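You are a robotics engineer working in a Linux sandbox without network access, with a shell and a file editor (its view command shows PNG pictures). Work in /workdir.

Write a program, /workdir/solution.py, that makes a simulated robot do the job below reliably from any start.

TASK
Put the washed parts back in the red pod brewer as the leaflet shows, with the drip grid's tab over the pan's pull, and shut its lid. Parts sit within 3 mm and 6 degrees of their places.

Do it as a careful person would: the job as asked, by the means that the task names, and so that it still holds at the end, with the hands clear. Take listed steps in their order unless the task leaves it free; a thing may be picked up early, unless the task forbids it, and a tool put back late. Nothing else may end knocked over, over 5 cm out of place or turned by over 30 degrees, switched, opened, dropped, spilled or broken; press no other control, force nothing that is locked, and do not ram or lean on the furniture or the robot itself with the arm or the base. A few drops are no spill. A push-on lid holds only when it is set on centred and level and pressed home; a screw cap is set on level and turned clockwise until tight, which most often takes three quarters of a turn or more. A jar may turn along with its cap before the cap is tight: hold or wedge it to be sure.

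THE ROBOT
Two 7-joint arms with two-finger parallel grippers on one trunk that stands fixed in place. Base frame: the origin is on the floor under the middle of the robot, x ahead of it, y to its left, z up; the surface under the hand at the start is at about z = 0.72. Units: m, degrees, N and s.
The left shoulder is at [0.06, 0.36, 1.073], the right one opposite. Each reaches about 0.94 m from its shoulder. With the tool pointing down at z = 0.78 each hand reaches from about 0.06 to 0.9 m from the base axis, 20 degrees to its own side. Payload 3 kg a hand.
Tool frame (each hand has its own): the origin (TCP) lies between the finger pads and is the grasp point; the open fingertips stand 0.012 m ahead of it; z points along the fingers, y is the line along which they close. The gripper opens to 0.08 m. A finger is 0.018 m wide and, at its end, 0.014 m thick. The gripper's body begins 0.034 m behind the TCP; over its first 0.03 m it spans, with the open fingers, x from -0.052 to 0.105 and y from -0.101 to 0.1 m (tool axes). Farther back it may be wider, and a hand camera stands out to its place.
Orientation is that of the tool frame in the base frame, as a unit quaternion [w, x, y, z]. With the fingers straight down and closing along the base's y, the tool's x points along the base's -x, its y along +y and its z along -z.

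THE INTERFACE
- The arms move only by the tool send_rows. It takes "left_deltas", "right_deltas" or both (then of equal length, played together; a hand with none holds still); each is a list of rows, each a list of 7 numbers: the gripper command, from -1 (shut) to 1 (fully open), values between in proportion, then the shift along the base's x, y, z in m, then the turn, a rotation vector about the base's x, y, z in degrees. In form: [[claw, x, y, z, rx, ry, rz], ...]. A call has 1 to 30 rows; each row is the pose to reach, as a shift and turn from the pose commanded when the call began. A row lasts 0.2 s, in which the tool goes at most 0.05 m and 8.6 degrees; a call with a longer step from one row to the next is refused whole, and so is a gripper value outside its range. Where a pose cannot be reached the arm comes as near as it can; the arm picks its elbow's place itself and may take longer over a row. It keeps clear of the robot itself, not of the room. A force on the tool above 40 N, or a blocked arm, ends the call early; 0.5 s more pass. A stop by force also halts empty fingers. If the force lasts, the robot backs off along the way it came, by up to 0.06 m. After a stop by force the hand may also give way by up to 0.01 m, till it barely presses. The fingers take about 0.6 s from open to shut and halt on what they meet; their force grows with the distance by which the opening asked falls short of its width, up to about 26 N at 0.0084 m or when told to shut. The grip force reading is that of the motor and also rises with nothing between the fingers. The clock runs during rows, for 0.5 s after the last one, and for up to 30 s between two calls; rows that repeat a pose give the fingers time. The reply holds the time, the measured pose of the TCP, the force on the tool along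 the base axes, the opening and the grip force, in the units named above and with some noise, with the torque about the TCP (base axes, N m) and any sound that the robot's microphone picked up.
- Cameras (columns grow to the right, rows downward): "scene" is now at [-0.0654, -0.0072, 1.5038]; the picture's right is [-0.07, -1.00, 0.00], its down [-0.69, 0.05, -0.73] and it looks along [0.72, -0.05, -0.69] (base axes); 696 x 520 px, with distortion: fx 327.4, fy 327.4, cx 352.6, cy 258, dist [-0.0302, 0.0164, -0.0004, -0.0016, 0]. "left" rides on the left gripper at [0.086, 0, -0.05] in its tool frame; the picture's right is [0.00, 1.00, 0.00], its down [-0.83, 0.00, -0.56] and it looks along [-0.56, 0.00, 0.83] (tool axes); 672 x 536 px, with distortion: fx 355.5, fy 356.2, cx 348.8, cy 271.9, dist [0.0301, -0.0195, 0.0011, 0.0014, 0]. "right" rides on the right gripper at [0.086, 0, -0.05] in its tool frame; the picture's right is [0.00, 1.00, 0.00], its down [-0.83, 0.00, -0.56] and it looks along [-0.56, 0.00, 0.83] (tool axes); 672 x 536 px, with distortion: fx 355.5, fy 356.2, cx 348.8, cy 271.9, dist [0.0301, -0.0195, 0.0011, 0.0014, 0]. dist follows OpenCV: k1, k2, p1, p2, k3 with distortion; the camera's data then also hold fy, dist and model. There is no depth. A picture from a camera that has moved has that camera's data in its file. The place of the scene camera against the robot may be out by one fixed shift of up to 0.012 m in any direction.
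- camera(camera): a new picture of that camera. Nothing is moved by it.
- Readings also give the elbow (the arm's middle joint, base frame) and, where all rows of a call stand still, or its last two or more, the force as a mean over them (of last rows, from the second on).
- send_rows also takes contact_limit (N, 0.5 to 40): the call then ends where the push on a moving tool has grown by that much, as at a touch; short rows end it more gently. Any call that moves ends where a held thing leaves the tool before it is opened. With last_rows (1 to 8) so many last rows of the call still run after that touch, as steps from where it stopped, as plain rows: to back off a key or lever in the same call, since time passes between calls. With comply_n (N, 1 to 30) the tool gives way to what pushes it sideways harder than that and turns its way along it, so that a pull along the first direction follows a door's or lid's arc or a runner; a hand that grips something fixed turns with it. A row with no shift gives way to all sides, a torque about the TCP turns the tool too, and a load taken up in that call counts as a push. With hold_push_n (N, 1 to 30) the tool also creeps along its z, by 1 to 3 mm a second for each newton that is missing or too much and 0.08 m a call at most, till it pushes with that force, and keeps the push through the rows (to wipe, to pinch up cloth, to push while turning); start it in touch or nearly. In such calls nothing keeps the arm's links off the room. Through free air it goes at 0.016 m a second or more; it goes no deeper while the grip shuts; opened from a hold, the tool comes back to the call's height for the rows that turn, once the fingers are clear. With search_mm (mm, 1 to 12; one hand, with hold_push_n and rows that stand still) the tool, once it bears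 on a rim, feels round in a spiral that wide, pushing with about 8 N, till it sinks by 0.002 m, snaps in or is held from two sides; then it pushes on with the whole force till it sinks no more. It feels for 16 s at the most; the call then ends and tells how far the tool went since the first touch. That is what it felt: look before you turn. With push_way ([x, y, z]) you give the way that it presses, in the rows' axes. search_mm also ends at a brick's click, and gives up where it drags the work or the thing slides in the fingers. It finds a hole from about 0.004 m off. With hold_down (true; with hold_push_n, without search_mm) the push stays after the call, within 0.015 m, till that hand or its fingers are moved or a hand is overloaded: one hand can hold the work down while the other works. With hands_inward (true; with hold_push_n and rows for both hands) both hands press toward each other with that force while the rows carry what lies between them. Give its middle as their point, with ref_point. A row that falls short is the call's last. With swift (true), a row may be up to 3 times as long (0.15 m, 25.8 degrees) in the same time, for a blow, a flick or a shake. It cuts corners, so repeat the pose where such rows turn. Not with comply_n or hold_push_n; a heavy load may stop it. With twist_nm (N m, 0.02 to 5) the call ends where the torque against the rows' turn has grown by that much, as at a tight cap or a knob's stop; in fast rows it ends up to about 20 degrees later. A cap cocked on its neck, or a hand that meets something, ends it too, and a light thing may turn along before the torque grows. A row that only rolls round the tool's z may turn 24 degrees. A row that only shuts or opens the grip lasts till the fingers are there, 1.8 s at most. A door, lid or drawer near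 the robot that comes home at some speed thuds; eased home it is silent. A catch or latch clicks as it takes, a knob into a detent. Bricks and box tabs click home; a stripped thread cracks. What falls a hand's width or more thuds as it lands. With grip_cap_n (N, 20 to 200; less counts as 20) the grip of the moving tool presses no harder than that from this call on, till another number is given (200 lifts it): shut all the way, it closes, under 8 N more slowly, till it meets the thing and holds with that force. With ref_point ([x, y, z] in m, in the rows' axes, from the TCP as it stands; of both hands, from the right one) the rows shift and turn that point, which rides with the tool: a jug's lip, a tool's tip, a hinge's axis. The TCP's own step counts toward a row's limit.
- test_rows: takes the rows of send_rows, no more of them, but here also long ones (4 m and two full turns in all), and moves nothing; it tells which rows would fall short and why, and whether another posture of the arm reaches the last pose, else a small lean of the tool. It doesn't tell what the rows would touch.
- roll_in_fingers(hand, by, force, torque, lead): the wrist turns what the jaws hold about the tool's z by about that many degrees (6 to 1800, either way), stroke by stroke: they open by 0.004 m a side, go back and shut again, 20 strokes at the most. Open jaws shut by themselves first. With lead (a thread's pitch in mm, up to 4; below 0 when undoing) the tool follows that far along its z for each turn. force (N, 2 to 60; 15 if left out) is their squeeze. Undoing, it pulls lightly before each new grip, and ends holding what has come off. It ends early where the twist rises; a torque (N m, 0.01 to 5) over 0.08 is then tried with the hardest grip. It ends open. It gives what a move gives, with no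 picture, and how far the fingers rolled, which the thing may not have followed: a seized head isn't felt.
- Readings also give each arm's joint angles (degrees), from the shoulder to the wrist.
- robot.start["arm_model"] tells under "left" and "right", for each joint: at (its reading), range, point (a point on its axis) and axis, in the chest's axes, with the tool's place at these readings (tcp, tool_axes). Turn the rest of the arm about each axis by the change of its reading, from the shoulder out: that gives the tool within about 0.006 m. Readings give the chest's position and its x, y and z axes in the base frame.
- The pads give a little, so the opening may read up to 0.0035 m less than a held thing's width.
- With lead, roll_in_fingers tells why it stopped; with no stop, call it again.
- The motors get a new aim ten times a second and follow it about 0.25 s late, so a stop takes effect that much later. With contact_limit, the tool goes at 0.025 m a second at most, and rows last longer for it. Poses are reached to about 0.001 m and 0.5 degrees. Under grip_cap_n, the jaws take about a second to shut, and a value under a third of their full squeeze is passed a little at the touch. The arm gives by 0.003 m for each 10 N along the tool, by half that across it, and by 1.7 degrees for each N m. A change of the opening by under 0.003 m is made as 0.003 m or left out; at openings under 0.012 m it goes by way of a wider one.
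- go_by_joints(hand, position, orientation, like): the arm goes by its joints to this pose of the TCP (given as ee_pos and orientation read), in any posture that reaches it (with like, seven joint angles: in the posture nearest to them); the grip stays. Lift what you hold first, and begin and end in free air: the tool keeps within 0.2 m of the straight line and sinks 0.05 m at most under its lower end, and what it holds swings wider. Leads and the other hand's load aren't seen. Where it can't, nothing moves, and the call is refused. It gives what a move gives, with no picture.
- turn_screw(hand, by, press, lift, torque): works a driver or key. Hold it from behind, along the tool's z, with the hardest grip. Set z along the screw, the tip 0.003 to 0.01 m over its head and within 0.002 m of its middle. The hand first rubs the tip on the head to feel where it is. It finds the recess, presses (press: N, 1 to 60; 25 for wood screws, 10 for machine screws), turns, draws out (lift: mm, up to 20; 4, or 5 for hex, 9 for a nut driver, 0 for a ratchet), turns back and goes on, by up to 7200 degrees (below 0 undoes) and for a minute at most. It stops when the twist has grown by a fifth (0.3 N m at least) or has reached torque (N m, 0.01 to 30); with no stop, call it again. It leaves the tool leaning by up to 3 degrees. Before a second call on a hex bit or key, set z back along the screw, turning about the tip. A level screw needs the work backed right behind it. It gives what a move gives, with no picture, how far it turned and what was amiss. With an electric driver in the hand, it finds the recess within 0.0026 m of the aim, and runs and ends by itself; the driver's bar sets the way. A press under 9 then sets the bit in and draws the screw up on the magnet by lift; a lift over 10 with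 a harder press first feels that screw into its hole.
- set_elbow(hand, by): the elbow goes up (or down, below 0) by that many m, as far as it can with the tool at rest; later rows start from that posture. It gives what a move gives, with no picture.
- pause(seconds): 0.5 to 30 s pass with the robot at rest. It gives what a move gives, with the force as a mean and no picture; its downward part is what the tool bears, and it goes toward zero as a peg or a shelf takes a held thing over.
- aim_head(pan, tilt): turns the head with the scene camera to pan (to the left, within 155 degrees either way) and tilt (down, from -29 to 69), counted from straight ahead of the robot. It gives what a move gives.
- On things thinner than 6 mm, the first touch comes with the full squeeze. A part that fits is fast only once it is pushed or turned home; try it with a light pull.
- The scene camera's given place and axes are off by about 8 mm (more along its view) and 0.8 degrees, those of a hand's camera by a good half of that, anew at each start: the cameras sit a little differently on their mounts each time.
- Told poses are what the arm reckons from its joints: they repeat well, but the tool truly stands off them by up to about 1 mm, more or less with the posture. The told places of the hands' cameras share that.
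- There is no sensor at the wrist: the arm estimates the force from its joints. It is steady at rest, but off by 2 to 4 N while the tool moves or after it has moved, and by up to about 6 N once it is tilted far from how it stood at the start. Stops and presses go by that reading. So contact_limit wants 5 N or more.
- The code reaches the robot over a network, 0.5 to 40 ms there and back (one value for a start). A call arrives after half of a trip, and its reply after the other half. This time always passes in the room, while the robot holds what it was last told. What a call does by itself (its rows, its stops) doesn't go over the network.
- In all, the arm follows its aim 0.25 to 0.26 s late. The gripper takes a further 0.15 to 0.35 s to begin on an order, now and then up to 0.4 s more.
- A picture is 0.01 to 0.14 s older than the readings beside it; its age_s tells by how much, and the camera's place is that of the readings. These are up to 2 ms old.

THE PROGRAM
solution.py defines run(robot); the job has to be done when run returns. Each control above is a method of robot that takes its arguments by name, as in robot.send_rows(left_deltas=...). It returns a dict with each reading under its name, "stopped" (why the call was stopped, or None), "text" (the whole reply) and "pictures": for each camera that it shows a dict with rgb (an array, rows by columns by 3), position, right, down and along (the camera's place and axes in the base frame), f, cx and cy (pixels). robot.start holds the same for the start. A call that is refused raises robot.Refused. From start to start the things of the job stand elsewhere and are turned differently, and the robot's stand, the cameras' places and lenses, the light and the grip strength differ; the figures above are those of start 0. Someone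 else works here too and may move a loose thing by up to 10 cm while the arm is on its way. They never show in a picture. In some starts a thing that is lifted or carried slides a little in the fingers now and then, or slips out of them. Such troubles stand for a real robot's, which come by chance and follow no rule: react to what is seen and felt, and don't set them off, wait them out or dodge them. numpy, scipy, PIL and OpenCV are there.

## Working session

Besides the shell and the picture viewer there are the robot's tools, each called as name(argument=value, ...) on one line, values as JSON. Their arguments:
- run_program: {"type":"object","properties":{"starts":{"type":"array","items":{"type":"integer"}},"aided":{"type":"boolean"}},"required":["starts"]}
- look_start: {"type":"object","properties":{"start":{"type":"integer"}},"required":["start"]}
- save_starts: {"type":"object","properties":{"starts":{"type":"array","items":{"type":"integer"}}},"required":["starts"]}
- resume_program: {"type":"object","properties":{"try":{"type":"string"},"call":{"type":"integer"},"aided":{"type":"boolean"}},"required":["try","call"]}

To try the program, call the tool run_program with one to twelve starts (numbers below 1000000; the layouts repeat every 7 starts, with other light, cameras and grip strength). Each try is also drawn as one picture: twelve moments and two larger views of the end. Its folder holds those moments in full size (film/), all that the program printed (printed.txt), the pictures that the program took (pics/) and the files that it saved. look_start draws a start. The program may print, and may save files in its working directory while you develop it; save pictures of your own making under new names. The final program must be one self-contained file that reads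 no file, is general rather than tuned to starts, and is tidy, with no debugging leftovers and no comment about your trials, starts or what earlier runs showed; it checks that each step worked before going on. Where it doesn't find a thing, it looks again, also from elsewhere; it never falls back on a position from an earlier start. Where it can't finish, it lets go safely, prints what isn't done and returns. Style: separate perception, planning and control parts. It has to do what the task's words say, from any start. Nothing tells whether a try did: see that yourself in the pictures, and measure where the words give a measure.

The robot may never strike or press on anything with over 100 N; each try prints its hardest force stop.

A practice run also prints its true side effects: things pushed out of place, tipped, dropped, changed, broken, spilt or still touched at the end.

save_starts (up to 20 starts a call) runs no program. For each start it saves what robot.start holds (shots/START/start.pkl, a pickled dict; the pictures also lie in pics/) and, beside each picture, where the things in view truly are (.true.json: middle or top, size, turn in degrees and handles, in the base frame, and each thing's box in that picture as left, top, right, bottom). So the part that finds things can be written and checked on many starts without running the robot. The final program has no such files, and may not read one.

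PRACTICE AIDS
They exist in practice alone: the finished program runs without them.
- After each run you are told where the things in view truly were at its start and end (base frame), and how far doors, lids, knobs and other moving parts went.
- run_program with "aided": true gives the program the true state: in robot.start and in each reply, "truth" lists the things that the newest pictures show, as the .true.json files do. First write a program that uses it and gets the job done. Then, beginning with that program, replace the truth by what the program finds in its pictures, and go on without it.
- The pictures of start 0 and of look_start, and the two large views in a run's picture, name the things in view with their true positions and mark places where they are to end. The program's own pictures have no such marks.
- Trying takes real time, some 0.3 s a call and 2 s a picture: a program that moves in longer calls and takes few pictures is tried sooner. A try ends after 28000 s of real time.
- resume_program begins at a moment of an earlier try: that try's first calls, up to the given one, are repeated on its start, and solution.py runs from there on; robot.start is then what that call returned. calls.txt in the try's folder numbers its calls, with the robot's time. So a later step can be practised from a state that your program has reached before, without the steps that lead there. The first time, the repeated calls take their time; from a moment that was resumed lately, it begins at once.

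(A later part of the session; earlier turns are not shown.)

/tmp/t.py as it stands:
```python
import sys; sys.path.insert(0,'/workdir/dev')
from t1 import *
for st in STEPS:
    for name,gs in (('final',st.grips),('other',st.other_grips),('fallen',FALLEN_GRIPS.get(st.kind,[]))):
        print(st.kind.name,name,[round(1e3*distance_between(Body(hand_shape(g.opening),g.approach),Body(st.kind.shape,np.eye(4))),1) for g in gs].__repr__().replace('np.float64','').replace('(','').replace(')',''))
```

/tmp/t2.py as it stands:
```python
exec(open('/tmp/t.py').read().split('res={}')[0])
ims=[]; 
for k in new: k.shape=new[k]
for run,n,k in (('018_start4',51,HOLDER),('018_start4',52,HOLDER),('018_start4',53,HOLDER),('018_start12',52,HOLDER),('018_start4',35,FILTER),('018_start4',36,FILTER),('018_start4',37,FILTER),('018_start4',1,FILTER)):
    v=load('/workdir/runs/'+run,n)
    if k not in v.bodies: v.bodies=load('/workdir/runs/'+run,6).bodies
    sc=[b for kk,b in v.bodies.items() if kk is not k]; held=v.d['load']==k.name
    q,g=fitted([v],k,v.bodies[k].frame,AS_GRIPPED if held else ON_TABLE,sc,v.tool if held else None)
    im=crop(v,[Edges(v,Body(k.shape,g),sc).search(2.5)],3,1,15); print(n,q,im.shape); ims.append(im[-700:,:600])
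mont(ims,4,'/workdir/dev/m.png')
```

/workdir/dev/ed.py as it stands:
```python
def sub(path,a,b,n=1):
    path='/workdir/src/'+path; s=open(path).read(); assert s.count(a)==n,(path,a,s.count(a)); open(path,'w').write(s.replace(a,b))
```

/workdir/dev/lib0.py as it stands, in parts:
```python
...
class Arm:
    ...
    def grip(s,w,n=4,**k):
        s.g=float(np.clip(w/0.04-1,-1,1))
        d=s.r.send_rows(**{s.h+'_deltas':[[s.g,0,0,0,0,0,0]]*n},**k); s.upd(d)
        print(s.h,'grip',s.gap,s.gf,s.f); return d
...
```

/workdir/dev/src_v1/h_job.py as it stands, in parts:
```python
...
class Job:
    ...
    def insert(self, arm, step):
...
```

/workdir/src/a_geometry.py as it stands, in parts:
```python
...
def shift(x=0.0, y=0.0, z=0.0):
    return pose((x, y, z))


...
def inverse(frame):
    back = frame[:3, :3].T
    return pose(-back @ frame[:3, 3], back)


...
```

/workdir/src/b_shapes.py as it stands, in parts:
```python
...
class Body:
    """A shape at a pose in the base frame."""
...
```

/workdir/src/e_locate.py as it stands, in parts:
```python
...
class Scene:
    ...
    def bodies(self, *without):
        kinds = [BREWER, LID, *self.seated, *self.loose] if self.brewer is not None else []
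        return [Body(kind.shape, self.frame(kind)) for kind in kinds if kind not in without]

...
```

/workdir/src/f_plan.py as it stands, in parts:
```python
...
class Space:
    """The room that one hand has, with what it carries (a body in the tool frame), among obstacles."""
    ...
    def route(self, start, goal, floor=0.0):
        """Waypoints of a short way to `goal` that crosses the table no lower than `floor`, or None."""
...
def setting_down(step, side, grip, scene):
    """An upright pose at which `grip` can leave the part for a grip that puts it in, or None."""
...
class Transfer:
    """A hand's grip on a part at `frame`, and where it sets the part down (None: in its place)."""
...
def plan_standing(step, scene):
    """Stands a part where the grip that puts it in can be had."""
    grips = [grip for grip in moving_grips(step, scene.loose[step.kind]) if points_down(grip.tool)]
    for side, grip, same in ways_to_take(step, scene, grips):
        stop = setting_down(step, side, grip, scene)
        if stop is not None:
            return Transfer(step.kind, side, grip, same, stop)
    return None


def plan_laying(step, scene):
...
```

```bash
cd /workdir && cat dev/hook.py dev/t2.py dev/mkresume.py dev/build.sh dev/t7.py; cat src/c_parts.py
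```

```text
# ---- development only ----
import pickle as _pk, builtins as _bi, time as _tm
np.set_printoptions(suppress=True, linewidth=200, precision=2)
F=np.array([1e3]*3+[57.296]*3)
_n=[0]; _look=Arm.look; _JOB=[None]; _init=Job.__init__; _T=[0]
_TR={}; _LAST=[None]
def _newinit(self,robot):
    cam=robot.camera
    def camera(**k):
        r=cam(**k); _TR.clear(); _TR.update({t['name']:t for t in r.get('truth',[])}); return r
    robot.camera=camera
    _init(self,robot); _JOB[0]=self
def TRUTH(kind,frame):
    t=[t for n,t in _TR.items() if n.endswith(kind.name)]
    if not t: return ''
    c=apply(frame,kind.middle)
    return f"ERR {np.round((c-t[0]['centre'])*1e3,1)} tilt {tilt_of(frame):.1f}/{t[0].get('tilt')}"

Job.__init__=_newinit
def _newlook(self):
    v=_look(self); _n[0]+=1; J=_JOB[0]; S=J.scene
    B={k.name:S.frame(k) for k in ([BREWER,LID,*S.seated,*S.loose] if S.brewer is not None else [])}
    for a in J.arms.values():
        if a.load: B[a.load.kind.name]=a.tool@a.load.hold
    _pk.dump(dict(rgb=np.round(v.rgb*255).astype(np.uint8),position=v.told[:3,3],right=v.told[:3,0],down=v.told[:3,1],along=v.told[:3,2],f=v.focal[0],fy=v.focal[1],cx=v.centre[0],cy=v.centre[1],dist=v.lens,gap=self.gap,side=self.side,error=self.calibration.error,bleed=self.calibration.bleed,table=S.table,bodies=B,seated=[k.name for k in S.seated],load=self.load and self.load.kind.name,truth=dict(_TR),hand=(J.other(self).gap,J.other(self).tool)),open(f'v{_n[0]:03d}.pkl','wb'))
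    _bi.print(f'[v{_n[0]} t={_T[0]:.0f}]',end=' '); return v
Arm.look=_newlook
_rd=Arm._read
def _newread(self,reply):
    _T[0]=reply["time_s"]; _LAST[0]=reply
    if reply.get('stopped') and 'as much as was asked' not in str(reply['stopped']) : _bi.print('<<stop',_T[0],reply['stopped'][:110],'at',np.round(reply[self.side+'_ee_pos'],3).tolist(),'>>')
    snd=[l for l in reply.get('text','').split('\n') if 'sound' in l or 'heard' in l]
    if snd: _bi.print('<<',_T[0],snd,'>>')
    return _rd(self,reply)
Arm._read=_newread
def _wrap(name,show):
    f=globals()[name]
    def g(*a,**k):
        t=_tm.process_time(); r=f(*a,**k); show(r,_tm.process_time()-t,*a,**k); return r
    globals()[name]=g
def _fr(f): return None if f is None else f'({f[0,3]:.4f},{f[1,3]:.4f},{f[2,3]:.4f}) yaw {yaw_of(f):.1f} tilt {tilt_of(f):.0f}'
_wrap('find_on_table',lambda r,t,v,k,*a,**kw:_bi.print(f'find {k.name} {r[0]:.2f} {_fr(r[1])} {t:.1f}s'))
_wrap('plan_transfer',lambda r,t,step,scene:_bi.print(f'\nPLAN {step.kind.name} at {_fr(scene.loose[step.kind])}:',r and (r.kind.name,r.side,f'w {r.grip.width} heading {heading_of(r.side,r.tool):.0f} lean {180-tilt_of(r.tool):.0f} stop',_fr(r.stop)),f'{t:.1f}s'))
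_follow=Scene.follow
def _newfollow(self,view,kind):
    b=self.loose[kind]; r=_follow(self,view,kind)
    _bi.print('follow',kind.name,r,f'{support([view],Body(kind.shape,self.loose[kind]),self.bodies(kind)):.2f}',np.round(to_twist(inverse(b)@self.loose[kind])*F,1)[[0,1,2,5]]); return r
Scene.follow=_newfollow
_snd=Arm._send
def _newsend(self,poses,**k):
    r=_snd(self,poses,**k); d,a=gap_between(self.tool,poses[-1])
    open('joints.txt','a').write(f"{_T[0]:.0f} v{_n[0]} {self.side} {np.round(self.tool[:3,3],3)} h {heading_of(self.side,self.tool):.0f} lean {180-tilt_of(self.tool):.0f} {_LAST[0][self.side+'_joint angles']} {_LAST[0][self.side+'_elbow']} {self.force}\n")
    if not r and not k and (d>.003 or a>1.5): _bi.print(f'<<short {self.side} {d*1e3:.0f} mm {a:.1f} deg goal',_fr(poses[-1]),f'heading {heading_of(self.side,poses[-1]):.0f} stretch {np.linalg.norm(wrist_of(self.side,poses[-1])-SHOULDERS[self.side]):.3f}',_LAST[0].get(self.side+'_joint angles'),'>>')
    return r
Arm._send=_newsend

def _method(cls,name,show):
    f=getattr(cls,name)
    def g(self,*a,**k):
        r=f(self,*a,**k); show(r,self,*a,**k); return r
    setattr(cls,name,g)
def _tw(a,b): return np.round(to_twist(inverse(a)@b)*F,1)
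_fitted=fitted; _Q=[]
def fitted(*a,**k):
    r=_fitted(*a,**k); _Q.append((a[1],r)); del _Q[:-60]; return r
_method(Scene,'calibrate',lambda r,S,views,c:_bi.print('calib',r,[round(support([v],Body(BREWER.shape,S.brewer),S.bodies(BREWER)),2) for v in views],np.round(to_twist(c.error)*F,2),round(c.bleed,2)))
_method(Scene,'brewer_in',lambda r,S,*a:_bi.print(f'(brewer {_Q[-1][1][0]:.2f} {_tw(S.brewer,r)[:3]})',end=' '))
_method(Scene,'track_brewer',lambda r,S,*a:_bi.print(f'track {r} {_Q[-1][1][0]:.2f}',_fr(S.brewer)))
_method(Scene,'read_lid',lambda r,S,*a:_bi.print(f'lid read {r} {S.lid:.1f}'))
_method(Load,'measure',lambda r,L,v,tool,sc:_bi.print(f'held {support([v],Body(L.kind.shape,tool@L.hold),sc):.2f} hold',np.round(to_twist(L.hold@L.grip.tool)*F,1),'at',_tw(_JOB[0].scene.place(STEP_OF[L.kind]),tool@L.hold) if STEP_OF[L.kind].parent in (BREWER,*_JOB[0].scene.seated) else '',TRUTH(L.kind,tool@L.hold)))
_method(Arm,'follow',lambda r,A,poses,limit:_bi.print('  feel',r,A.force,'short',np.round((A.tool-poses[-1])[:3,3]*1e3,1)))
_method(Arm,'press',lambda r,A,d,f:_bi.print('  press',f,A.force,'z %.4f'%A.tool[2,3]))
_method(Arm,'grasp',lambda r,A,w:_bi.print('  gap',A.gap,_LAST[0][A.side+'_gripper_force']))
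_method(Arm,'unwind',lambda r,A,t:_bi.print('UNWIND',A.side))
def _placed(r,J,arm,step):
    for k,(q,f) in _Q[-2:]: _bi.print('placed',k.name,round(q,2),_tw(J.scene.place(step),f),TRUTH(k,f))
_method(Job,'confirm',_placed)
_method(Scene,'spot_in_place',lambda r,S,v,st:_bi.print('inplace',st.kind.name,r,[round(q,2) for k,(q,f) in _Q[-4:] if k is st.kind]))
import sys; sys.path.insert(0,'/workdir/dev')
from t1 import *
import time
def show(r): return r and (r.kind.name,r.side,r.grip.width,r.grip.skew,round(heading_of(r.side,r.tool)),round(180-tilt_of(r.tool)),None if r.stop is None else (r.stop[:3,3].round(3),round(yaw_of(r.stop))))
S=scene_of(load('/workdir/runs/017_start4',46)); t=time.time()
print(show(plan_transfer(STEP_OF[COVER],S)),time.time()-t)
for n in range(7):
    T=true_frames(json.load(open(glob.glob(f'/workdir/shots/{n}/pics/*scene.true.json')[0])))
    for f in glob.glob(f'/workdir/shots/{n}/pics/*.true.json'): T.update(true_frames(json.load(open(f))))
    S=Scene(); S.brewer=T.pop(BREWER); S.loose=T; print('layout',n)
    for st in STEPS:
        for i in range(4):
            t=time.time(); r=plan_transfer(st,S); print('  ',show(r),'%.1f'%(time.time()-t))
            if r is None or r.stop is None: break
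            S.loose[r.kind]=r.stop
        del S.loose[st.kind]; S.seated[st.kind]=inverse(S.brewer)@S.place(st)
"""python3 dev/mkresume.py RUN N 'code' -> dev/x.py : restores the state saved with view N, prints the call number of that view"""
import sys,pickle,glob,re
run,n,code=sys.argv[1],int(sys.argv[2]),sys.argv[3]
D=[pickle.load(open(f,'rb')) for f in sorted(glob.glob(run+'/v*.pkl'))]
d=D[n-1]; cal={x['side']:(x['error'].tolist(),float(x['bleed'])) for x in D[:max(n,12)]}
open('/workdir/dev/x.py','w').write(f'''
def run(robot):
    J=Job(robot); S=J.scene; BY={{k.name:k for k in (BREWER,PAN,GRID,TANK,FILTER,COVER,HOLDER,LID)}}
    for s,(e,b) in {cal!r}.items(): J.arms[s].calibration.error,J.arms[s].calibration.bleed=np.array(e),b
    B={ {k:v.tolist() for k,v in d['bodies'].items()}!r}; S.table={float(d['table'])}; S.brewer=np.array(B.pop('brewer')); B.pop('lid')
    for k,f in B.items():
        if k in {d['seated']!r}: S.seated[BY[k]]=inverse(S.brewer)@np.array(f)
        else: S.loose[BY[k]]=np.array(f)
'''+''.join('    '+l+'\n' for l in code.split('\n')))
L=[l for l in open(run+'/calls.txt') if 'camera' in l]
print(L[n-1])
cd /workdir; cat src/[a-y]_*.py > solution.py; [ "$1" = final ] || cat dev/hook.py $1 >> solution.py; python3 -m py_compile solution.py; rm -rf __pycache__
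import sys; sys.path.insert(0,'/workdir/dev')
from t1 import *
def show(r): return r and f"{r.side} w{r.grip.width} h{heading_of(r.side,r.tool):.0f} l{180-tilt_of(r.tool):.0f} -> "+('in' if r.stop is None else f"{r.stop[:2,3].round(2)} tilt{tilt_of(r.stop):.0f} h{heading_of(r.side,r.stop@r.grip.tool):.0f} l{180-tilt_of(r.stop@r.grip.tool):.0f}")
rng=np.random.default_rng(int(sys.argv[3])); kind={'h':HOLDER,'f':FILTER,'t':TANK}[sys.argv[1]]; ri=int(sys.argv[2]); ok=0;N=int(sys.argv[4])
for i in range(N):
    n=i%7; T={}
    for f in glob.glob(f'/workdir/shots/{n}/pics/*.true.json'): T.update(true_frames(json.load(open(f))))
    S=Scene(); S.brewer=T.pop(BREWER); S.loose=T
    for st in STEPS:
        if st.kind is kind: break
        S=S.after(st)
    while True:
        p=T[kind][:2,3]+rng.normal(0,.08,2); yaw=rng.uniform(-180,180); fr=flat(*p,.72,yaw)@kind.rests[ri]
        if .56<p[0]<.95 and min(distance_between(Body(kind.shape,fr),b) for b in S.bodies(kind))>0.001: break
    S.loose[kind]=fr; out=[]; t=time.time(); d=min(distance_between(Body(kind.shape,fr),b,.2) for b in S.bodies(kind))
    for j in range(4):
        r=plan_transfer(st,S); out.append(show(r) if r is None or r.kind is kind else 'other')
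        if r is None or r.stop is None: break
        if r.kind is kind:
            load_=Body(kind.shape,inverse(r.grip.tool)); sp=Space(r.side,r.grip.width,S.bodies(kind),.72,load_)
            if sp.route(shift(z=.02)@r.tool,shift(z=.02)@r.stop@r.grip.tool) is None: out.append('NOROUTE')
        S.loose[r.kind]=r.stop
    ok+=r is not None
    print(n,p.round(2),f'yaw{yaw:.0f} d{d*1e3:.0f}',out[:-1] if r else out,'%.0fs'%(time.time()-t),flush=True)
print(ok,'/',N)
# Each thing's frame has its origin under its middle, x toward the brewer's back, y to its left.

def brewer_shape():
    shape = Shape(0.005)
    shape.box(both(0.1047), both(0.0557), (0, 0.012), "black", 0.0035)                # base
    shape.box((0.0011, 0.1017), both(0.0497), (0.003, 0.1997), "red", 0.0075)         # column
    shape.box((-0.0768, 0.006), both(0.0449), (0.1482, 0.1997), "red")                # head
    shape.box((-0.0729, 0.002), both(0.0403), (0.141, 0.1482), "black")
    shape.ring_mark((-0.0351, 0, 0.1997), 0.0258, "black", "red")                     # well
    for sign in (1, -1):
        shape.box((-0.0926, 0.001), (sign * 0.049, sign * 0.0534), (0.012, 0.0217), "black", 0.001)    # rail
        shape.box((0.0094, 0.0244), (sign * 0.0334, sign * 0.0408), (0.1997, 0.2258), "red", 0.002)    # hinge
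    shape.box((-0.0187, 0.0988), (-0.1277, -0.05), (0, 0.012), "black", 0.0035)       # tank seat
    return shape.walls((-0.0152, 0.0952), (-0.1242, -0.0633), (0.012, 0.0252), 0.0022, "black").done()


def lid_shape():
    """In the hinge's frame, shut."""
    shape = Shape().box((-0.0943, -0.0148), both(0.0451), (-0.001, 0.0052), "black", 0.0025)
    shape.box((-0.0943, -0.091), both(0.0451), (-0.0193, 0.002), "black", 0.001)
    for sign in (1, -1):
        shape.box((-0.0943, -0.0148), (sign * 0.042, sign * 0.0451), (-0.0193, 0.002), "black", 0.001)
    shape.box((-0.016, -0.0036), both(0.032), (-0.001, 0.0052), "black", outline=False)
    return shape.box((-0.1162, -0.0943), both(0.0218), (-0.0021, 0.0045), "steel", 0.002).done()


def pan_shape():
    shape = Shape().walls(both(0.0546), both(0.0472), (0, 0.0254), 0.0023, "black")
    shape.box(both(0.0546), both(0.0472), (0, 0.002), "black", outline=False)
    return shape.box((-0.0796, -0.0526), both(0.0154), (0.0079, 0.0236), "black", 0.003).done()


def grid_shape():
    shape = Shape().box(both(0.0514), both(0.0437), (0, 0.0028), "steel")
    shape.box((-0.0505, -0.0455), both(0.016), (0.0028, 0.0195), "steel", 0.001)
    for y, (sign, x) in itertools.product(np.linspace(-0.035, 0.035, 8), ((-1, -0.040), (1, 0.045))):
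        side = y + sign * 0.0017
        shape.line_mark((-0.040, side, 0.0028), (0.045, side, 0.0028), (0, sign, 0), "shade", "steel")
        shape.line_mark((x, y - 0.0017, 0.0028), (x, y + 0.0017, 0.0028), (sign, 0, 0), "shade", "steel")
    return shape.done()


def tank_shape():
    x, y, z = both(0.0519), both(0.0268), (0, 0.1602)
    shape = Shape().box_edges(x, y, z, 0.004, 0.0015).walls(x, y, z, 0.003, "glass", outline=False)
    return shape.box(x, y, (0, 0.004), "glass", outline=False).done()


def filter_shape():
    shape = Shape(0.002).cylinder(0.0161, (0, 0.0113), "cream", 0.0018).cylinder(0.0161, (0.0113, 0.0285), "black")
    shape.cylinder(0.0161, (0.0285, 0.0405), "cream", 0.002).cylinder(0.0115, (0.0365, 0.0462), "cream", 0.0005)
    return shape.cylinder(0.0049, (0.0462, 0.1253), "blue").cylinder(0.010, (0.1253, 0.1461), "blue", 0.0022).done()


def cover_shape():
    shape = Shape().box(both(0.0527), both(0.0278), (0.008, 0.0118), "black", 0.0015)
    shape.box(both(0.048), both(0.022), (0, 0.010), "black", 0.002)
    return shape.box(both(0.0237), both(0.0055), (0.009, 0.027), "black", 0.002).done()


def holder_shape():
    shape = Shape(0.002).cylinder(0.0254, (0.008, 0.0641), "cream", 0.0006)
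    shape.cylinder(0.0225, (0.004, 0.012), "black", 0.001).cylinder(0.0195, (0, 0.008), "black", 0.001)
    return shape.band_mark(0.0254, 0.008, "black", "cream").ring_mark((0, 0, 0.0641), 0.0213, "shade", "cream").done()


def tones(colours, table=COLOURS["table"]):
    """How much brighter and how much bluer than the table colours are, as logarithms."""
    relative = np.log(colours + 0.06) - np.log(np.float32(table) + 0.06)
    return relative @ np.float32((0.3, 0.5, 0.2)), relative[..., 2] - relative[..., 0]


# Shades in which one kind of thing stands out; a step of 1 is a clear edge.

def by_darkness(bright, blue):
    return np.clip(bright, -1.4, 0) / 0.5


def by_blackness(bright, blue):
    return np.clip(bright - 2 * np.minimum(blue + 0.2, 0), -1.3, -0.3) / 0.5


def by_greyness(bright, blue):
    return np.clip(bright, -1.0, 0.4) / 0.14


def by_tint(bright, blue):
    return np.clip(blue, 0.02, 0.25) / 0.07


def by_blueness(bright, blue):
    return np.clip(blue, 0.2, 1.0) / 0.4 + np.clip(bright, -1.0, -0.3) / -0.6


class Kind:
    """A kind of thing. It looks the same after a turn of `period` degrees (0: after any turn).

    `falls` are the ways in which it may tip over; `rests` are its poses on a level, upright first.
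    """

    def __init__(self, name, shape, period, shade, falls=()):
        self.name, self.shape, self.period, self.shade = name, shape, period, shade
        self.middle = shape.bounds.mean(axis=0)
        tipped = [turn(*fall) @ shift(*-self.middle) for fall in falls]
        self.rests = [np.eye(4)] + [shift(z=-Body(shape, frame).lowest()) @ frame for frame in tipped]

    def period_at(self, frame):
        """The turn about the vertical after which it looks the same in this pose."""
        return self.period if abs(frame[2, 2]) > 0.9 else 360


BREWER = Kind("brewer", brewer_shape(), 360, by_darkness)
LID = Kind("lid", lid_shape(), 360, by_blackness)
PAN = Kind("drip pan", pan_shape(), 360, by_blackness)
GRID = Kind("drip grid", grid_shape(), 360, by_greyness)
TANK = Kind("water tank", tank_shape(), 180, by_tint, [("x", 90), ("y", 90)])
FILTER = Kind("water filter", filter_shape(), 0, by_blueness, [("y", 93.3)])
COVER = Kind("tank cover", cover_shape(), 180, by_blackness)
HOLDER = Kind("pod holder", holder_shape(), 0, by_greyness, [("y", 90), ("y", 180)])

HINGE = shift(0.017, 0, 0.219)
LID_OPEN = 105.0
HANDLE, HANDLE_WIDTH = (-0.112, 0, 0.001), 0.044
TABLE_HEIGHT = 0.72
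TABLE_AREA = ((0.52, 1.0), (-0.6, 0.52))
BREWER_AREA = ((0.58, 0.86), (-0.2, 0.16))
```

```bash
cd /workdir && bash dev/build.sh && time python3 dev/t2.py
```

```text
('tank cover', 'right', 0.011, -48, 40, 37, (array([ 0.71, -0.3 ,  0.72]), 0)) 1.1372771263122559
layout 0
   ('drip pan', 'left', 0.031, 0, -1, 18, None) 0.6
   ('drip grid', 'left', 0.005, 0, -89, 15, (array([0.7 , 0.29, 0.72]), 0)) 1.5
   ('drip grid', 'left', 0.032, 0, 0, 28, None) 0.5
   ('water tank', 'right', 0.003, 0, 100, 15, None) 0.5
   ('water filter', 'right', 0.02, 0, 41, 15, None) 0.9
   ('tank cover', 'right', 0.047, 0, 18, 18, None) 0.3
   ('pod holder', 'left', 0.051, 0, -41, 15, None) 0.4
layout 1
   ('pod holder', 'left', 0.051, 0, -1, 0, (array([0.81, 0.39, 0.72]), 0)) 1.9
   ('drip pan', 'left', 0.031, 0, 43, 18, None) 0.5
   ('drip grid', 'left', 0.032, 0, -24, 28, None) 0.5
   ('water tank', 'right', 0.003, 0, 87, 15, None) 0.5
   ('water filter', 'right', 0.02, 0, 52, 15, None) 1.0
   ('tank cover', 'right', 0.047, 0, 19, 18, None) 0.3
   ('pod holder', 'left', 0.051, 0, 0, 15, None) 0.5
layout 2
   ('pod holder', 'left', 0.051, 0, -5, 15, (array([0.65, 0.34, 0.72]), 0)) 2.0
   ('drip pan', 'left', 0.031, 0, -9, 18, None) 0.5
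   ('drip grid', 'left', 0.032, 0, 28, 28, None) 0.5
   ('water tank', 'right', 0.003, 0, 71, 15, None) 0.7
   ('water filter', 'right', 0.02, 0, 43, 15, None) 1.1
   ('tank cover', 'right', 0.011, 0, 104, 0, (array([ 0.69, -0.34,  0.72]), 0)) 1.4
   ('tank cover', 'right', 0.047, 0, 90, 18, None) 0.3
   ('pod holder', 'left', 0.051, 0, 0, 15, None) 0.5
layout 3
   ('drip pan', 'left', 0.031, 0, -14, 18, None) 0.5
   ('drip grid', 'left', 0.032, 0, 5, 28, None) 0.5
   ('water tank', 'right', 0.003, 0, 109, 15, None) 0.5
   ('water filter', 'right', 0.02, 0, 39, 15, None) 0.9
   ('tank cover', 'right', 0.047, 0, 5, 30, None) 0.3
   ('pod holder', 'left', 0.051, 0, -11, 15, None) 0.4
layout 4
   ('drip pan', 'left', 0.031, 0, -1, 18, None) 0.6
   ('drip grid', 'left', 0.032, 0, 25, 28, None) 0.5
   ('water tank', 'right', 0.003, 0, 100, 15, None) 1.3
   ('water filter', 'right', 0.02, 0, 51, 15, None) 1.7
   ('tank cover', 'right', 0.011, -48, 39, 37, (array([ 0.71, -0.3 ,  0.72]), 0)) 1.1
   ('tank cover', 'right', 0.047, 0, 90, 18, None) 0.3
   ('pod holder', 'left', 0.051, 0, -46, 15, None) 0.4
layout 5
   ('drip pan', 'left', 0.031, 0, -14, 18, None) 0.6
   ('drip grid', 'left', 0.005, 0, -73, 15, (array([0.69, 0.29, 0.72]), 0)) 1.5
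   ('drip grid', 'left', 0.032, 0, 0, 28, None) 0.5
   ('water tank', 'right', 0.003, 0, 98, 15, None) 0.5
   ('water filter', 'right', 0.02, 0, 44, 15, None) 0.9
   ('tank cover', 'right', 0.047, 0, -26, 18, None) 0.3
   ('pod holder', 'left', 0.051, 0, -18, 15, None) 0.4
layout 6
   ('drip pan', 'left', 0.031, 0, 5, 18, None) 0.5
   ('drip grid', 'left', 0.032, 0, -4, 28, None) 0.5
   ('water tank', 'right', 0.003, 0, 97, 15, None) 0.5
   ('water filter', 'right', 0.02, 0, 40, 15, None) 0.9
   ('tank cover', 'right', 0.047, 0, -10, 24, None) 0.3
   ('pod holder', 'left', 0.051, 0, -45, 15, None) 0.4
real	0m35.803s
user	0m35.925s
sys	0m0.052s
```

```bash
cd /workdir && cat dev/ed.py && python3 - <<'E'
import sys; sys.path.insert(0,'dev')
from ed import sub
sub('f_plan.py','''        stop = setting_down(step, side, grip, scene)
        if stop is not None:
            return Transfer(step.kind, side, grip, same, stop)
    return None
''','''        stop = setting_down(step, side, grip, scene)
        space = Space(side, grip.width, scene.bodies(step.kind), scene.table, Body(step.kind.shape, inverse(grip.tool)))
        if stop is not None and space.route(*(shift(z=0.02) @ frame @ grip.tool for frame in (same, stop))):
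            return Transfer(step.kind, side, grip, same, stop)
    return None
''')
E
bash dev/build.sh; (timeout 500 python3 dev/t7.py f 1 1 14 > /tmp/f.txt &  timeout 500 python3 dev/t7.py h 1 1 14 > /tmp/h.txt & timeout 500 python3 dev/t2.py > /tmp/t2.txt; wait); cat /tmp/f.txt /tmp/h.txt; grep -c None /tmp/t2.txt; grep array /tmp/t2.txt; nproc
```

```text
def sub(path,a,b,n=1):
    path='/workdir/src/'+path; s=open(path).read(); assert s.count(a)==n,(path,a,s.count(a)); open(path,'w').write(s.replace(a,b))
0 [ 0.58 -0.17] yaw18 d57 ['right w0.01 h18 l3 -> [ 0.56 -0.35] tilt93 h0 l3', 'right w0.02 h0 l33 -> [ 0.66 -0.39] tilt0 h70 l60'] 8s
1 [ 0.57 -0.26] yaw-71 d125 ['right w0.02 h-71 l43 -> [ 0.81 -0.37] tilt0 h-0 l50'] 3s
2 [ 0.69 -0.3 ] yaw-35 d1 ['right w0.01 h-35 l3 -> [ 0.56 -0.42] tilt93 h0 l3', 'right w0.02 h0 l33 -> [ 0.65 -0.42] tilt0 h70 l60'] 9s
3 [ 0.6  -0.35] yaw90 d115 ['right w0.01 h90 l3 -> [ 0.56 -0.31] tilt93 h-0 l3', 'right w0.02 h-0 l33 -> [ 0.66 -0.35] tilt0 h70 l60'] 8s
4 [ 0.68 -0.2 ] yaw169 d56 ['left w0.02 h-191 l43 -> [ 0.67 -0.3 ] tilt0 h-20 l50'] 8s
5 [ 0.64 -0.12] yaw150 d7 [None] 6s
6 [ 0.74 -0.27] yaw127 d17 ['right w0.01 h127 l3 -> [ 0.56 -0.29] tilt93 h0 l3', 'right w0.02 h0 l33 -> [ 0.68 -0.41] tilt0 h70 l60'] 9s
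0 [ 0.57 -0.22] yaw122 d101 ['right w0.02 h122 l43 -> [ 0.66 -0.39] tilt0 h70 l50'] 4s
1 [ 0.62 -0.23] yaw91 d74 ['right w0.01 h91 l3 -> [ 0.56 -0.37] tilt93 h0 l3', 'right w0.02 h-0 l33 -> [ 0.81 -0.37] tilt0 h70 l60'] 8s
2 [ 0.6  -0.26] yaw66 d35 ['right w0.01 h66 l3 -> [ 0.56 -0.42] tilt93 h0 l3', 'right w0.02 h0 l33 -> [ 0.65 -0.42] tilt0 h70 l60'] 6s
3 [ 0.69 -0.39] yaw109 d119 ['right w0.02 h109 l33 -> [ 0.66 -0.35] tilt0 h70 l60'] 2s
4 [ 0.68 -0.14] yaw128 d6 [None] 5s
5 [ 0.64 -0.28] yaw52 d71 ['right w0.01 h52 l3 -> [ 0.56 -0.2 ] tilt93 h-20 l3', 'right w0.02 h-20 l33 -> [ 0.65 -0.23] tilt0 h70 l60'] 7s
6 [ 0.65 -0.36] yaw-79 d140 ['right w0.02 h-79 l43 -> [ 0.68 -0.41] tilt0 h45 l50'] 3s
12 / 14
0 [0.73 0.19] yaw-128 d84 ['left w0.051 h52 l0 -> [0.6  0.24] tilt90 h-160 l0', 'left w0.051 h20 l45 -> [0.7  0.25] tilt0 h-70 l45'] 7s
1 [0.62 0.13] yaw14 d34 ['left w0.064 h-76 l0 -> [0.6  0.26] tilt90 h-70 l0', 'left w0.051 h20 l45 -> [0.73 0.27] tilt0 h45 l45'] 7s
2 [0.64 0.09] yaw-35 d22 ['left w0.064 h-125 l30 -> [0.6  0.21] tilt90 h-70 l0', 'left w0.051 h20 l45 -> [0.69 0.22] tilt0 h-70 l45'] 7s
3 [0.6  0.21] yaw173 d163 ['right w0.051 h173 l50 -> [0.7  0.21] tilt0 h0 l40'] 3s
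4 [0.7  0.14] yaw169 d52 ['right w0.051 h169 l50 -> [0.71 0.22] tilt0 h20 l40'] 4s
5 [0.62 0.3 ] yaw44 d200 ['left w0.051 h44 l50 -> [0.69 0.25] tilt0 h45 l40'] 2s
6 [0.67 0.28] yaw150 d200 ['left w0.051 h-30 l0 -> [0.6  0.22] tilt90 h-160 l0', 'left w0.051 h20 l45 -> [0.68 0.23] tilt0 h-70 l45'] 7s
0 [0.72 0.13] yaw127 d36 ['left w0.051 h-53 l0 -> [0.6  0.24] tilt90 h-160 l0', 'left w0.051 h20 l45 -> [0.7  0.25] tilt0 h-70 l45'] 6s
1 [0.59 0.14] yaw91 d38 ['left w0.064 h1 l0 -> [0.6  0.26] tilt90 h-70 l0', 'left w0.051 h20 l45 -> [0.73 0.27] tilt0 h45 l45'] 7s
2 [0.66 0.08] yaw-10 d32 ['left w0.064 h-100 l0 -> [0.6  0.21] tilt90 h-70 l0', 'left w0.051 h20 l45 -> [0.69 0.22] tilt0 h-70 l45'] 8s
3 [0.6  0.11] yaw52 d57 ['left w0.051 h52 l50 -> [0.7  0.21] tilt0 h-0 l40'] 2s
4 [0.7  0.14] yaw110 d52 ['left w0.051 h-70 l0 -> [0.6  0.25] tilt90 h-160 l0', 'left w0.051 h20 l45 -> [0.71 0.26] tilt0 h-70 l45'] 4s
5 [0.61 0.07] yaw32 d8 ['left w0.064 h-58 l30 -> [0.6  0.24] tilt90 h-70 l0', 'left w0.051 h20 l45 -> [0.69 0.25] tilt0 h-70 l45'] 4s
6 [0.72 0.19] yaw151 d100 ['left w0.051 h-29 l0 -> [0.6  0.22] tilt90 h-160 l0', 'left w0.051 h20 l45 -> [0.68 0.23] tilt0 h-70 l45'] 4s
14 / 14
43
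   ('drip grid', 'left', 0.005, 0, -89, 15, (array([0.7 , 0.29, 0.72]), 0)) 2.6
   ('pod holder', 'left', 0.051, 0, -1, 0, (array([0.81, 0.39, 0.72]), 0)) 3.2
   ('pod holder', 'left', 0.051, 0, -5, 15, (array([0.65, 0.34, 0.72]), 0)) 3.3
   ('tank cover', 'right', 0.011, 0, 104, 0, (array([ 0.69, -0.34,  0.72]), 0)) 2.5
   ('drip grid', 'left', 0.005, 0, -73, 15, (array([0.69, 0.29, 0.72]), 0)) 2.8
2
```

```bash
cd /workdir && python3 dev/mkresume.py runs/018_start9 60 'J.surveyed={"left","right"}
S.loose.pop(HOLDER,None)
J.insist(J.fit_part,STEP_OF[HOLDER]); J.insist(J.shut_lid); J.withdraw()' && cat dev/x.py | cut -c1-200; tail -30 runs/018_start9/printed.txt | cut -c1-250
```

```text
212 370.7 s camera


def run(robot):
    J=Job(robot); S=J.scene; BY={k.name:k for k in (BREWER,PAN,GRID,TANK,FILTER,COVER,HOLDER,LID)}
    for s,(e,b) in {'right': ([[0.9999804157337331, -0.005102807655735078, 0.003623465608816675, -0.0037961677594065785], [0.005072647322068698, 0.9999528158434091, 0.008284584237170446, -0.0040637988
    B={'brewer': [[0.9793656023150402, 0.2020949099246673, 0.0009220939292035487, 0.6867197596654461], [-0.2020963963846462, 0.9793628245799649, 0.0021319076351422354, -0.038796932252262425], [-0.0004
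    for k,f in B.items():
        if k in ['drip pan', 'drip grid', 'water tank', 'water filter', 'tank cover']: S.seated[BY[k]]=inverse(S.brewer)@np.array(f)
        else: S.loose[BY[k]]=np.array(f)
    J.surveyed={"left","right"}
    S.loose.pop(HOLDER,None)
    J.insist(J.fit_part,STEP_OF[HOLDER]); J.insist(J.shut_lid); J.withdraw()
  feel False [1.4 0.4 1.6] short [-0.   0.5 -0.5]
  gap 0.0113
[v52 t=312] (brewer 0.00 [0. 0. 0.]) held 0.91 hold [-1.1  0.  -0.3  0.3  0.2  0.1] at [  21.6 -200.2 -144.4   -0.     0.2   11.8] ERR [ 0.4 -1.4 -0.5] tilt 0.0/0
  feel False [-0.7 -0.6  0.7] short [ 0.1  0.6 -0.3]

PLAN tank cover at (0.6867,-0.3390,0.7208) yaw 0.0 tilt 0: ('tank cover', 'right', 'w 0.047 heading 90 lean 18 stop', None) 0.1s
[v53 t=325] follow tank cover True 0.99 [-0.4 -0.5 -0.5  0. ]
[v54 t=327] follow tank cover True 0.91 [ 0.1  0.2 -0.  -0. ]
  feel False [0.8 0.3 0.7] short [ 0.  -0.2  0. ]
  gap 0.0491
[v55 t=340] (brewer 0.67 [ 0.2 -0.1 -0.1]) held 0.85 hold [-2.3  0.1  0.5  0.2 -0.3  0.2] at [-0.4  1.8 23.9  0.4 -0.1  0.2] ERR [ 0.2 -0.8  0.3] tilt 0.0/0
[v56 t=342] (brewer 0.59 [ 0.  -0.2 -0. ]) held 0.70 hold [-2.3  0.1  0.5  0.2 -0.3  0.2] at [ 0.2 -0.2 12.3  0.4 -0.2  0.2] ERR [-0.6 -1.1  0.7] tilt 0.0/0
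[v57 t=343] (brewer 0.59 [-0.1  0.1  0. ]) held 0.73 hold [-2.3  0.1  0.5  0.2 -0.3  0.2] at [-0.2  0.4 11.9 -0.2  0.2 -0.1] ERR [ 0.1 -1.1  0.4] tilt 0.0/1
  feel False [-0.4 -0.3  5.5] short [1.1 1.2 1.1]
[v58 t=345] (brewer 0.48 [0. 0. 0.]) held 0.77 hold [-2.3  0.1  0.5  0.2 -0.3  0.2] at [ 0.8  0.1  0.1  0.4  0.  -0.1] ERR [-0.  -0.8  0.6] tilt 0.0/0
  gap 0.0
  feel False [-1.   0.   3.1] short [-0.2 -0.1  1.7]
  press 12 [-1.1  0.3 12.1] z 0.9257
<<short right 6 mm 0.3 deg goal (0.7085,-0.1338,0.9477) yaw -102.0 tilt 162 heading 78 stretch 0.572 [9.5, 28.3, 8.0, 101.5, 17.5, 43.2, -73.7] >>
[v59 t=362] (brewer 0.90 [-0.1  0.3 -0.3]) placed tank cover 0.97 [ 0.5 -0.7  0.3  0.1  0.1 -0.1] ERR [-0.6 -1.3  0.4] tilt 0.2/0
placed tank cover 0.99 [ 0.4 -0.5  0.   0.   0.  -0.1] ERR [-0.6 -1.1  0.2] tilt 0.2/0
[v60 t=371] find pod holder 0.22 (0.5674,0.0125,0.7207) yaw -0.4 tilt 0 0.6s
[v61 t=374] find pod holder 0.28 (0.9688,0.3658,0.7207) yaw 0.1 tilt 0 0.6s
[v62 t=377] find pod holder 0.31 (1.0022,0.1957,0.7208) yaw -0.0 tilt 0 0.7s
[v63 t=381] find pod holder 0.23 (0.9660,0.3388,0.7208) yaw 0.2 tilt 0 0.6s
[v64 t=390] find pod holder 0.16 (0.5364,-0.4743,0.7208) yaw 0.0 tilt 0 0.6s
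[v65 t=392] find pod holder 0.27 (0.5842,-0.1147,0.7207) yaw 1.7 tilt 0 0.5s
[v66 t=395] find pod holder 0.17 (0.5671,0.2360,0.7207) yaw -0.1 tilt 0 0.5s
[v67 t=399] find pod holder 0.30 (0.5286,0.2019,0.7208) yaw 0.4 tilt 0 0.6s
Stopping, since the pod holder is nowhere to be seen. Not done: the pod holder is not in, the lid is not shut.
```

```bash
cd /workdir && python3 - <<'E'
import sys; sys.path.insert(0,'dev')
from ed import sub
sub('f_plan.py','''space.route(*(shift(z=0.02) @ frame @ grip.tool for frame in (same, stop))):''','''space.route(shift(z=0.02) @ same @ grip.approach, shift(z=0.02) @ stop @ grip.tool):''')
E
bash dev/build.sh; timeout 500 python3 dev/t2.py > /tmp/t2.txt; grep -E 'array|^ *None' /tmp/t2.txt; bash dev/build.sh dev/x.py
```

```text
('tank cover', 'right', 0.011, -48, 40, 37, (array([ 0.71, -0.3 ,  0.72]), 0)) 1.4399213790893555
   ('drip grid', 'left', 0.005, 0, -89, 15, (array([0.7 , 0.29, 0.72]), 0)) 1.9
   ('pod holder', 'left', 0.051, 0, -1, 0, (array([0.81, 0.39, 0.72]), 0)) 2.6
   ('pod holder', 'left', 0.051, 0, -5, 15, (array([0.65, 0.34, 0.72]), 0)) 2.4
   ('tank cover', 'right', 0.011, 0, 104, 0, (array([ 0.69, -0.34,  0.72]), 0)) 1.7
   ('tank cover', 'right', 0.011, -48, 39, 37, (array([ 0.71, -0.3 ,  0.72]), 0)) 1.2
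   ('drip grid', 'left', 0.005, 0, -73, 15, (array([0.69, 0.29, 0.72]), 0)) 1.6
```

resume_program(try="018_start9", call=212, aided=true)

```text
start 9: the program crashed; ended at 551 s after 70 calls; force stops 0; side effects: none; picture: runs/020_start9/film.png
truly, at the start (base frame, m): red pod brewer middle [0.679, -0.072, 0.833], turned -102.0 degrees; pod holder middle [0.588, 0.085, 0.752], turned -95.0 degrees; slim water tank middle [0.896, -0.402, 0.8], turned -109.0 degrees; water filter middle [0.643, -0.306, 0.793], turned -77.0 degrees; tank cover middle [0.759, -0.269, 0.733], turned 14.0 degrees; black drip pan middle [0.739, 0.191, 0.733], turned -99.0 degrees; drip grid middle [0.833, 0.331, 0.73], turned -62.0 degrees; red pod brewer lid middle [0.716, -0.043, 0.992], turned to 105.0 degrees (shut 0.0, open 105.0)
truly, at the end (base frame, m): red pod brewer middle [0.68, -0.073, 0.833], turned -102.0 degrees; pod holder middle [0.715, 0.229, 0.756], turned 90.0 degrees; slim water tank middle [0.707, -0.138, 0.812], turned -102.0 degrees; water filter middle [0.707, -0.138, 0.809], turned -44.0 degrees; tank cover middle [0.708, -0.138, 0.898], turned -102.0 degrees; black drip pan middle [0.622, -0.025, 0.745], turned -102.0 degrees; drip grid middle [0.635, -0.028, 0.762], turned -102.0 degrees; red pod brewer lid middle [0.717, -0.044, 0.992], turned to 105.0 degrees (shut 0.0, open 105.0)
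truly, parts that move: red pod brewer lid turns from 0 (shut) to 105 (open) degrees: 105 at the start, 105 to 105 on the way, 105 at the end
0] inplace pod holder False [0.0, 0.0, 0.0, 0.0]
find pod holder 0.34 (1.0141,0.3795,0.7207) yaw -0.0 tilt 0 0.7s
find pod holder 0.48 (0.9998,0.4852,0.7462) yaw -81.5 tilt 90 4.4s
find pod holder 0.26 (0.7192,0.2209,0.7848) yaw 179.6 tilt 180 0.7s
[v14 t=499] inplace pod holder False [0.09, 0.08, 0.09, 0.04]
find pod holder 0.27 (0.7382,0.2292,0.7208) yaw -0.0 tilt 0 0.7s
find pod holder 0.38 (0.7498,0.2198,0.7462) yaw 168.8 tilt 90 5.5s
find pod holder 0.29 (0.7255,0.2288,0.7849) yaw 179.9 tilt 180 0.7s
[v15 t=509] inplace pod holder False [0.38, 0.0, 0.0, 0.0]
find pod holder 0.33 (0.7180,0.2308,0.7208) yaw -0.5 tilt 0 0.8s
find pod holder 0.37 (0.7282,0.1909,0.7462) yaw 99.8 tilt 90 5.9s
find pod holder 0.35 (0.7221,0.2314,0.7848) yaw -179.7 tilt 180 0.7s
[v16 t=525] inplace pod holder False [0.19, 0.0, 0.0, 0.0]
find pod holder 0.01 (0.8516,-0.1174,0.7208) yaw -0.2 tilt 0 0.7s
find pod holder 0.20 (0.6793,0.0591,0.7462) yaw -172.8 tilt 90 4.3s
find pod holder 0.09 (0.5526,0.0333,0.7849) yaw 179.5 tilt 180 0.7s
[v17 t=533] inplace pod holder False [0.0, 0.0, 0.0, 0.0]
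find pod holder 0.22 (0.5842,-0.1151,0.7207) yaw 1.7 tilt 0 0.7s
find pod holder 0.00 (0.6562,0.0760,0.7462) yaw -30.0 tilt 90 3.7s
find pod holder 0.01 (0.8749,-0.0629,0.7848) yaw -178.4 tilt 180 0.6s
[v18 t=540] inplace pod holder False [0.11, 0.11, 0.11, 0.11]
find pod holder 0.00 (0.7240,0.1080,0.7208) yaw 0.0 tilt 0 0.7s
find pod holder 0.37 (1.0453,0.4143,0.7461) yaw -49.5 tilt 90 5.5s
find pod holder 0.21 (0.9903,0.3247,0.7848) yaw 179.7 tilt 180 0.7s
[v19 t=551] inplace pod holder False [0.27, 0.28, 0.0, 0.0]
find pod holder 0.20 (0.7180,0.2311,0.7207) yaw 2.5 tilt 0 0.8s
find pod holder 0.16 (0.9110,0.1194,0.7461) yaw 48.5 tilt 90 5.3s
find pod holder 0.22 (0.7224,0.2418,0.7849) yaw -179.6 tilt 180 0.6s
Traceback (most recent call last):
  File "solution.py", line 1896, in run
    J.insist(J.fit_part,STEP_OF[HOLDER]); J.insist(J.shut_lid); J.withdraw()
    ~~~~~~~~^^^^^^^^^^^^^^^^^^^^^^^^^^^^
  File "solution.py", line 1777, in insist
    if action(*subject, attempt):
       ~~~~~~^^^^^^^^^^^^^^^^^^^
  File "solution.py", line 1711, in fit_part
    raise Hopeless(f"the {step.kind.name} is nowhere to be seen")
<run_path>.Hopeless: the pod holder is nowhere to be seen
```

```bash
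cd /workdir; ls runs | tail -5; cut -c1-230 runs/020_start9/printed.txt | head -70
```

```text
018_start6
018_start7
018_start8
018_start9
020_start9
[v1 t=373] inplace pod holder False [0.0, 0.0, 0.0, 0.0]
find pod holder 0.30 (1.0160,0.3750,0.7208) yaw 0.1 tilt 0 0.8s
find pod holder 0.90 (0.5980,0.2716,0.7460) yaw -145.6 tilt 90 4.7s

PLAN pod holder at (0.5980,0.2716,0.7460) yaw -145.6 tilt 90: ('pod holder', 'left', 'w 0.051 heading 37 lean 0 stop', '(0.5999,0.2102,0.7462) yaw 171.1 tilt 90') 3.0s
[v2 t=386] follow pod holder True 0.75 [-1.1 -0.3 -0.9 -0. ]
[v3 t=389] follow pod holder True 0.61 [ 0.  -0.3 -0.5  0. ]
  feel False [-0.9  1.3  2.4] short [-0.3  0.5  0. ]
  gap 0.0491 24.1
Setback: the pod holder slipped out of the fingers.
<<stop 408.8 stopped in row 3 (left hand): the held thing left the tool; the commanded pose is now the measured one at [0.618, 0.23, 0.8] >>
Setback: the left arm stopped: stopped in row 3 (left hand): the held thing left the tool; the commanded pose is now the measured one.
[v4 t=416] track True 0.82 (0.6864,-0.0378,0.7200) yaw -11.9 tilt 0
[v5 t=420] inplace pod holder False [0.0, 0.0, 0.0, 0.0]
find pod holder 0.21 (1.0163,0.3663,0.7207) yaw -2.0 tilt 0 0.7s
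find pod holder 0.85 (0.6062,0.2080,0.7459) yaw 74.2 tilt 90 4.8s

PLAN pod holder at (0.6062,0.2080,0.7459) yaw 74.2 tilt 90: ('pod holder', 'left', 'w 0.051 heading 70 lean 50 stop', '(0.6864,0.2222,0.7208) yaw 45.0 tilt 0') 0.6s
[v6 t=433] follow pod holder True 0.89 [ 0.1 -0.7  0.7 -0. ]
[v7 t=435] follow pod holder True 0.80 [-0.3 -0.2  0.7 -0. ]
  feel False [-1.5  1.8  4. ] short [0.6 0.1 0.2]
  gap 0.0503 24.2
[v8 t=453] (brewer 0.00 [0. 0. 0.]) held 0.73 hold [-8.  -0.5 -0.8  0.8 -4.3 -0.3] at [ -12.6  260.8 -121.2    1.7   -4.    56.9] ERR [-7.5 -7.1  4.5] tilt 4.0/1
  feel True [ 1.7 -0.9  2.9] short [ 0.1 -0.1  5.4]

PLAN pod holder at (0.6864,0.2222,0.7208) yaw 45.0 tilt 0: ('pod holder', 'left', 'w 0.051 heading 0 lean 15 stop', None) 0.5s
[v9 t=466] follow pod holder True 1.00 [ 6.9  5.4 -0.3 -1.3]
[v10 t=468] follow pod holder True 1.00 [ 0.1 -0.1  0.1  0.4]
  feel False [-0.2  0.2  2. ] short [0.1 0.6 0.5]
  gap 0.0503 24.2
<<stop 474.9 stopped in row 4 (left hand): the held thing left the tool; the commanded pose is now the measured one at [0.693, 0.228, 0.801] >>
Setback: the pod holder slipped out of the fingers.
[v11 t=479] track True 0.82 (0.6864,-0.0376,0.7200) yaw -11.8 tilt 2
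[v12 t=483] inplace pod holder False [0.0, 0.0, 0.0, 0.0]
find pod holder 0.20 (0.7186,0.2344,0.7208) yaw -0.1 tilt 0 0.6s
find pod holder 0.41 (0.6860,0.2300,0.7462) yaw -9.1 tilt 90 4.1s
find pod holder 0.35 (0.7187,0.2289,0.7849) yaw -179.9 tilt 180 0.5s
[v13 t=490] inplace pod holder False [0.0, 0.0, 0.0, 0.0]
find pod holder 0.34 (1.0141,0.3795,0.7207) yaw -0.0 tilt 0 0.7s
find pod holder 0.48 (0.9998,0.4852,0.7462) yaw -81.5 tilt 90 4.4s
find pod holder 0.26 (0.7192,0.2209,0.7848) yaw 179.6 tilt 180 0.7s
[v14 t=499] inplace pod holder False [0.09, 0.08, 0.09, 0.04]
find pod holder 0.27 (0.7382,0.2292,0.7208) yaw -0.0 tilt 0 0.7s
find pod holder 0.38 (0.7498,0.2198,0.7462) yaw 168.8 tilt 90 5.5s
find pod holder 0.29 (0.7255,0.2288,0.7849) yaw 179.9 tilt 180 0.7s
[v15 t=509] inplace pod holder False [0.38, 0.0, 0.0, 0.0]
find pod holder 0.33 (0.7180,0.2308,0.7208) yaw -0.5 tilt 0 0.8s
find pod holder 0.37 (0.7282,0.1909,0.7462) yaw 99.8 tilt 90 5.9s
find pod holder 0.35 (0.7221,0.2314,0.7848) yaw -179.7 tilt 180 0.7s
[v16 t=525] inplace pod holder False [0.19, 0.0, 0.0, 0.0]
find pod holder 0.01 (0.8516,-0.1174,0.7208) yaw -0.2 tilt 0 0.7s
find pod holder 0.20 (0.6793,0.0591,0.7462) yaw -172.8 tilt 90 4.3s
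find pod holder 0.09 (0.5526,0.0333,0.7849) yaw 179.5 tilt 180 0.7s
[v17 t=533] inplace pod holder False [0.0, 0.0, 0.0, 0.0]
find pod holder 0.22 (0.5842,-0.1151,0.7207) yaw 1.7 tilt 0 0.7s
find pod holder 0.00 (0.6562,0.0760,0.7462) yaw -30.0 tilt 90 3.7s
find pod holder 0.01 (0.8749,-0.0629,0.7848) yaw -178.4 tilt 180 0.6s
[v18 t=540] inplace pod holder False [0.11, 0.11, 0.11, 0.11]
find pod holder 0.00 (0.7240,0.1080,0.7208) yaw 0.0 tilt 0 0.7s
find pod holder 0.37 (1.0453,0.4143,0.7461) yaw -49.5 tilt 90 5.5s
find pod holder 0.21 (0.9903,0.3247,0.7848) yaw 179.7 tilt 180 0.7s
[v19 t=551] inplace pod holder False [0.27, 0.28, 0.0, 0.0]
find pod holder 0.20 (0.7180,0.2311,0.7207) yaw 2.5 tilt 0 0.8s
find pod holder 0.16 (0.9110,0.1194,0.7461) yaw 48.5 tilt 90 5.3s
find pod holder 0.22 (0.7224,0.2418,0.7849) yaw -179.6 tilt 180 0.6s
Traceback (most recent call last):
```

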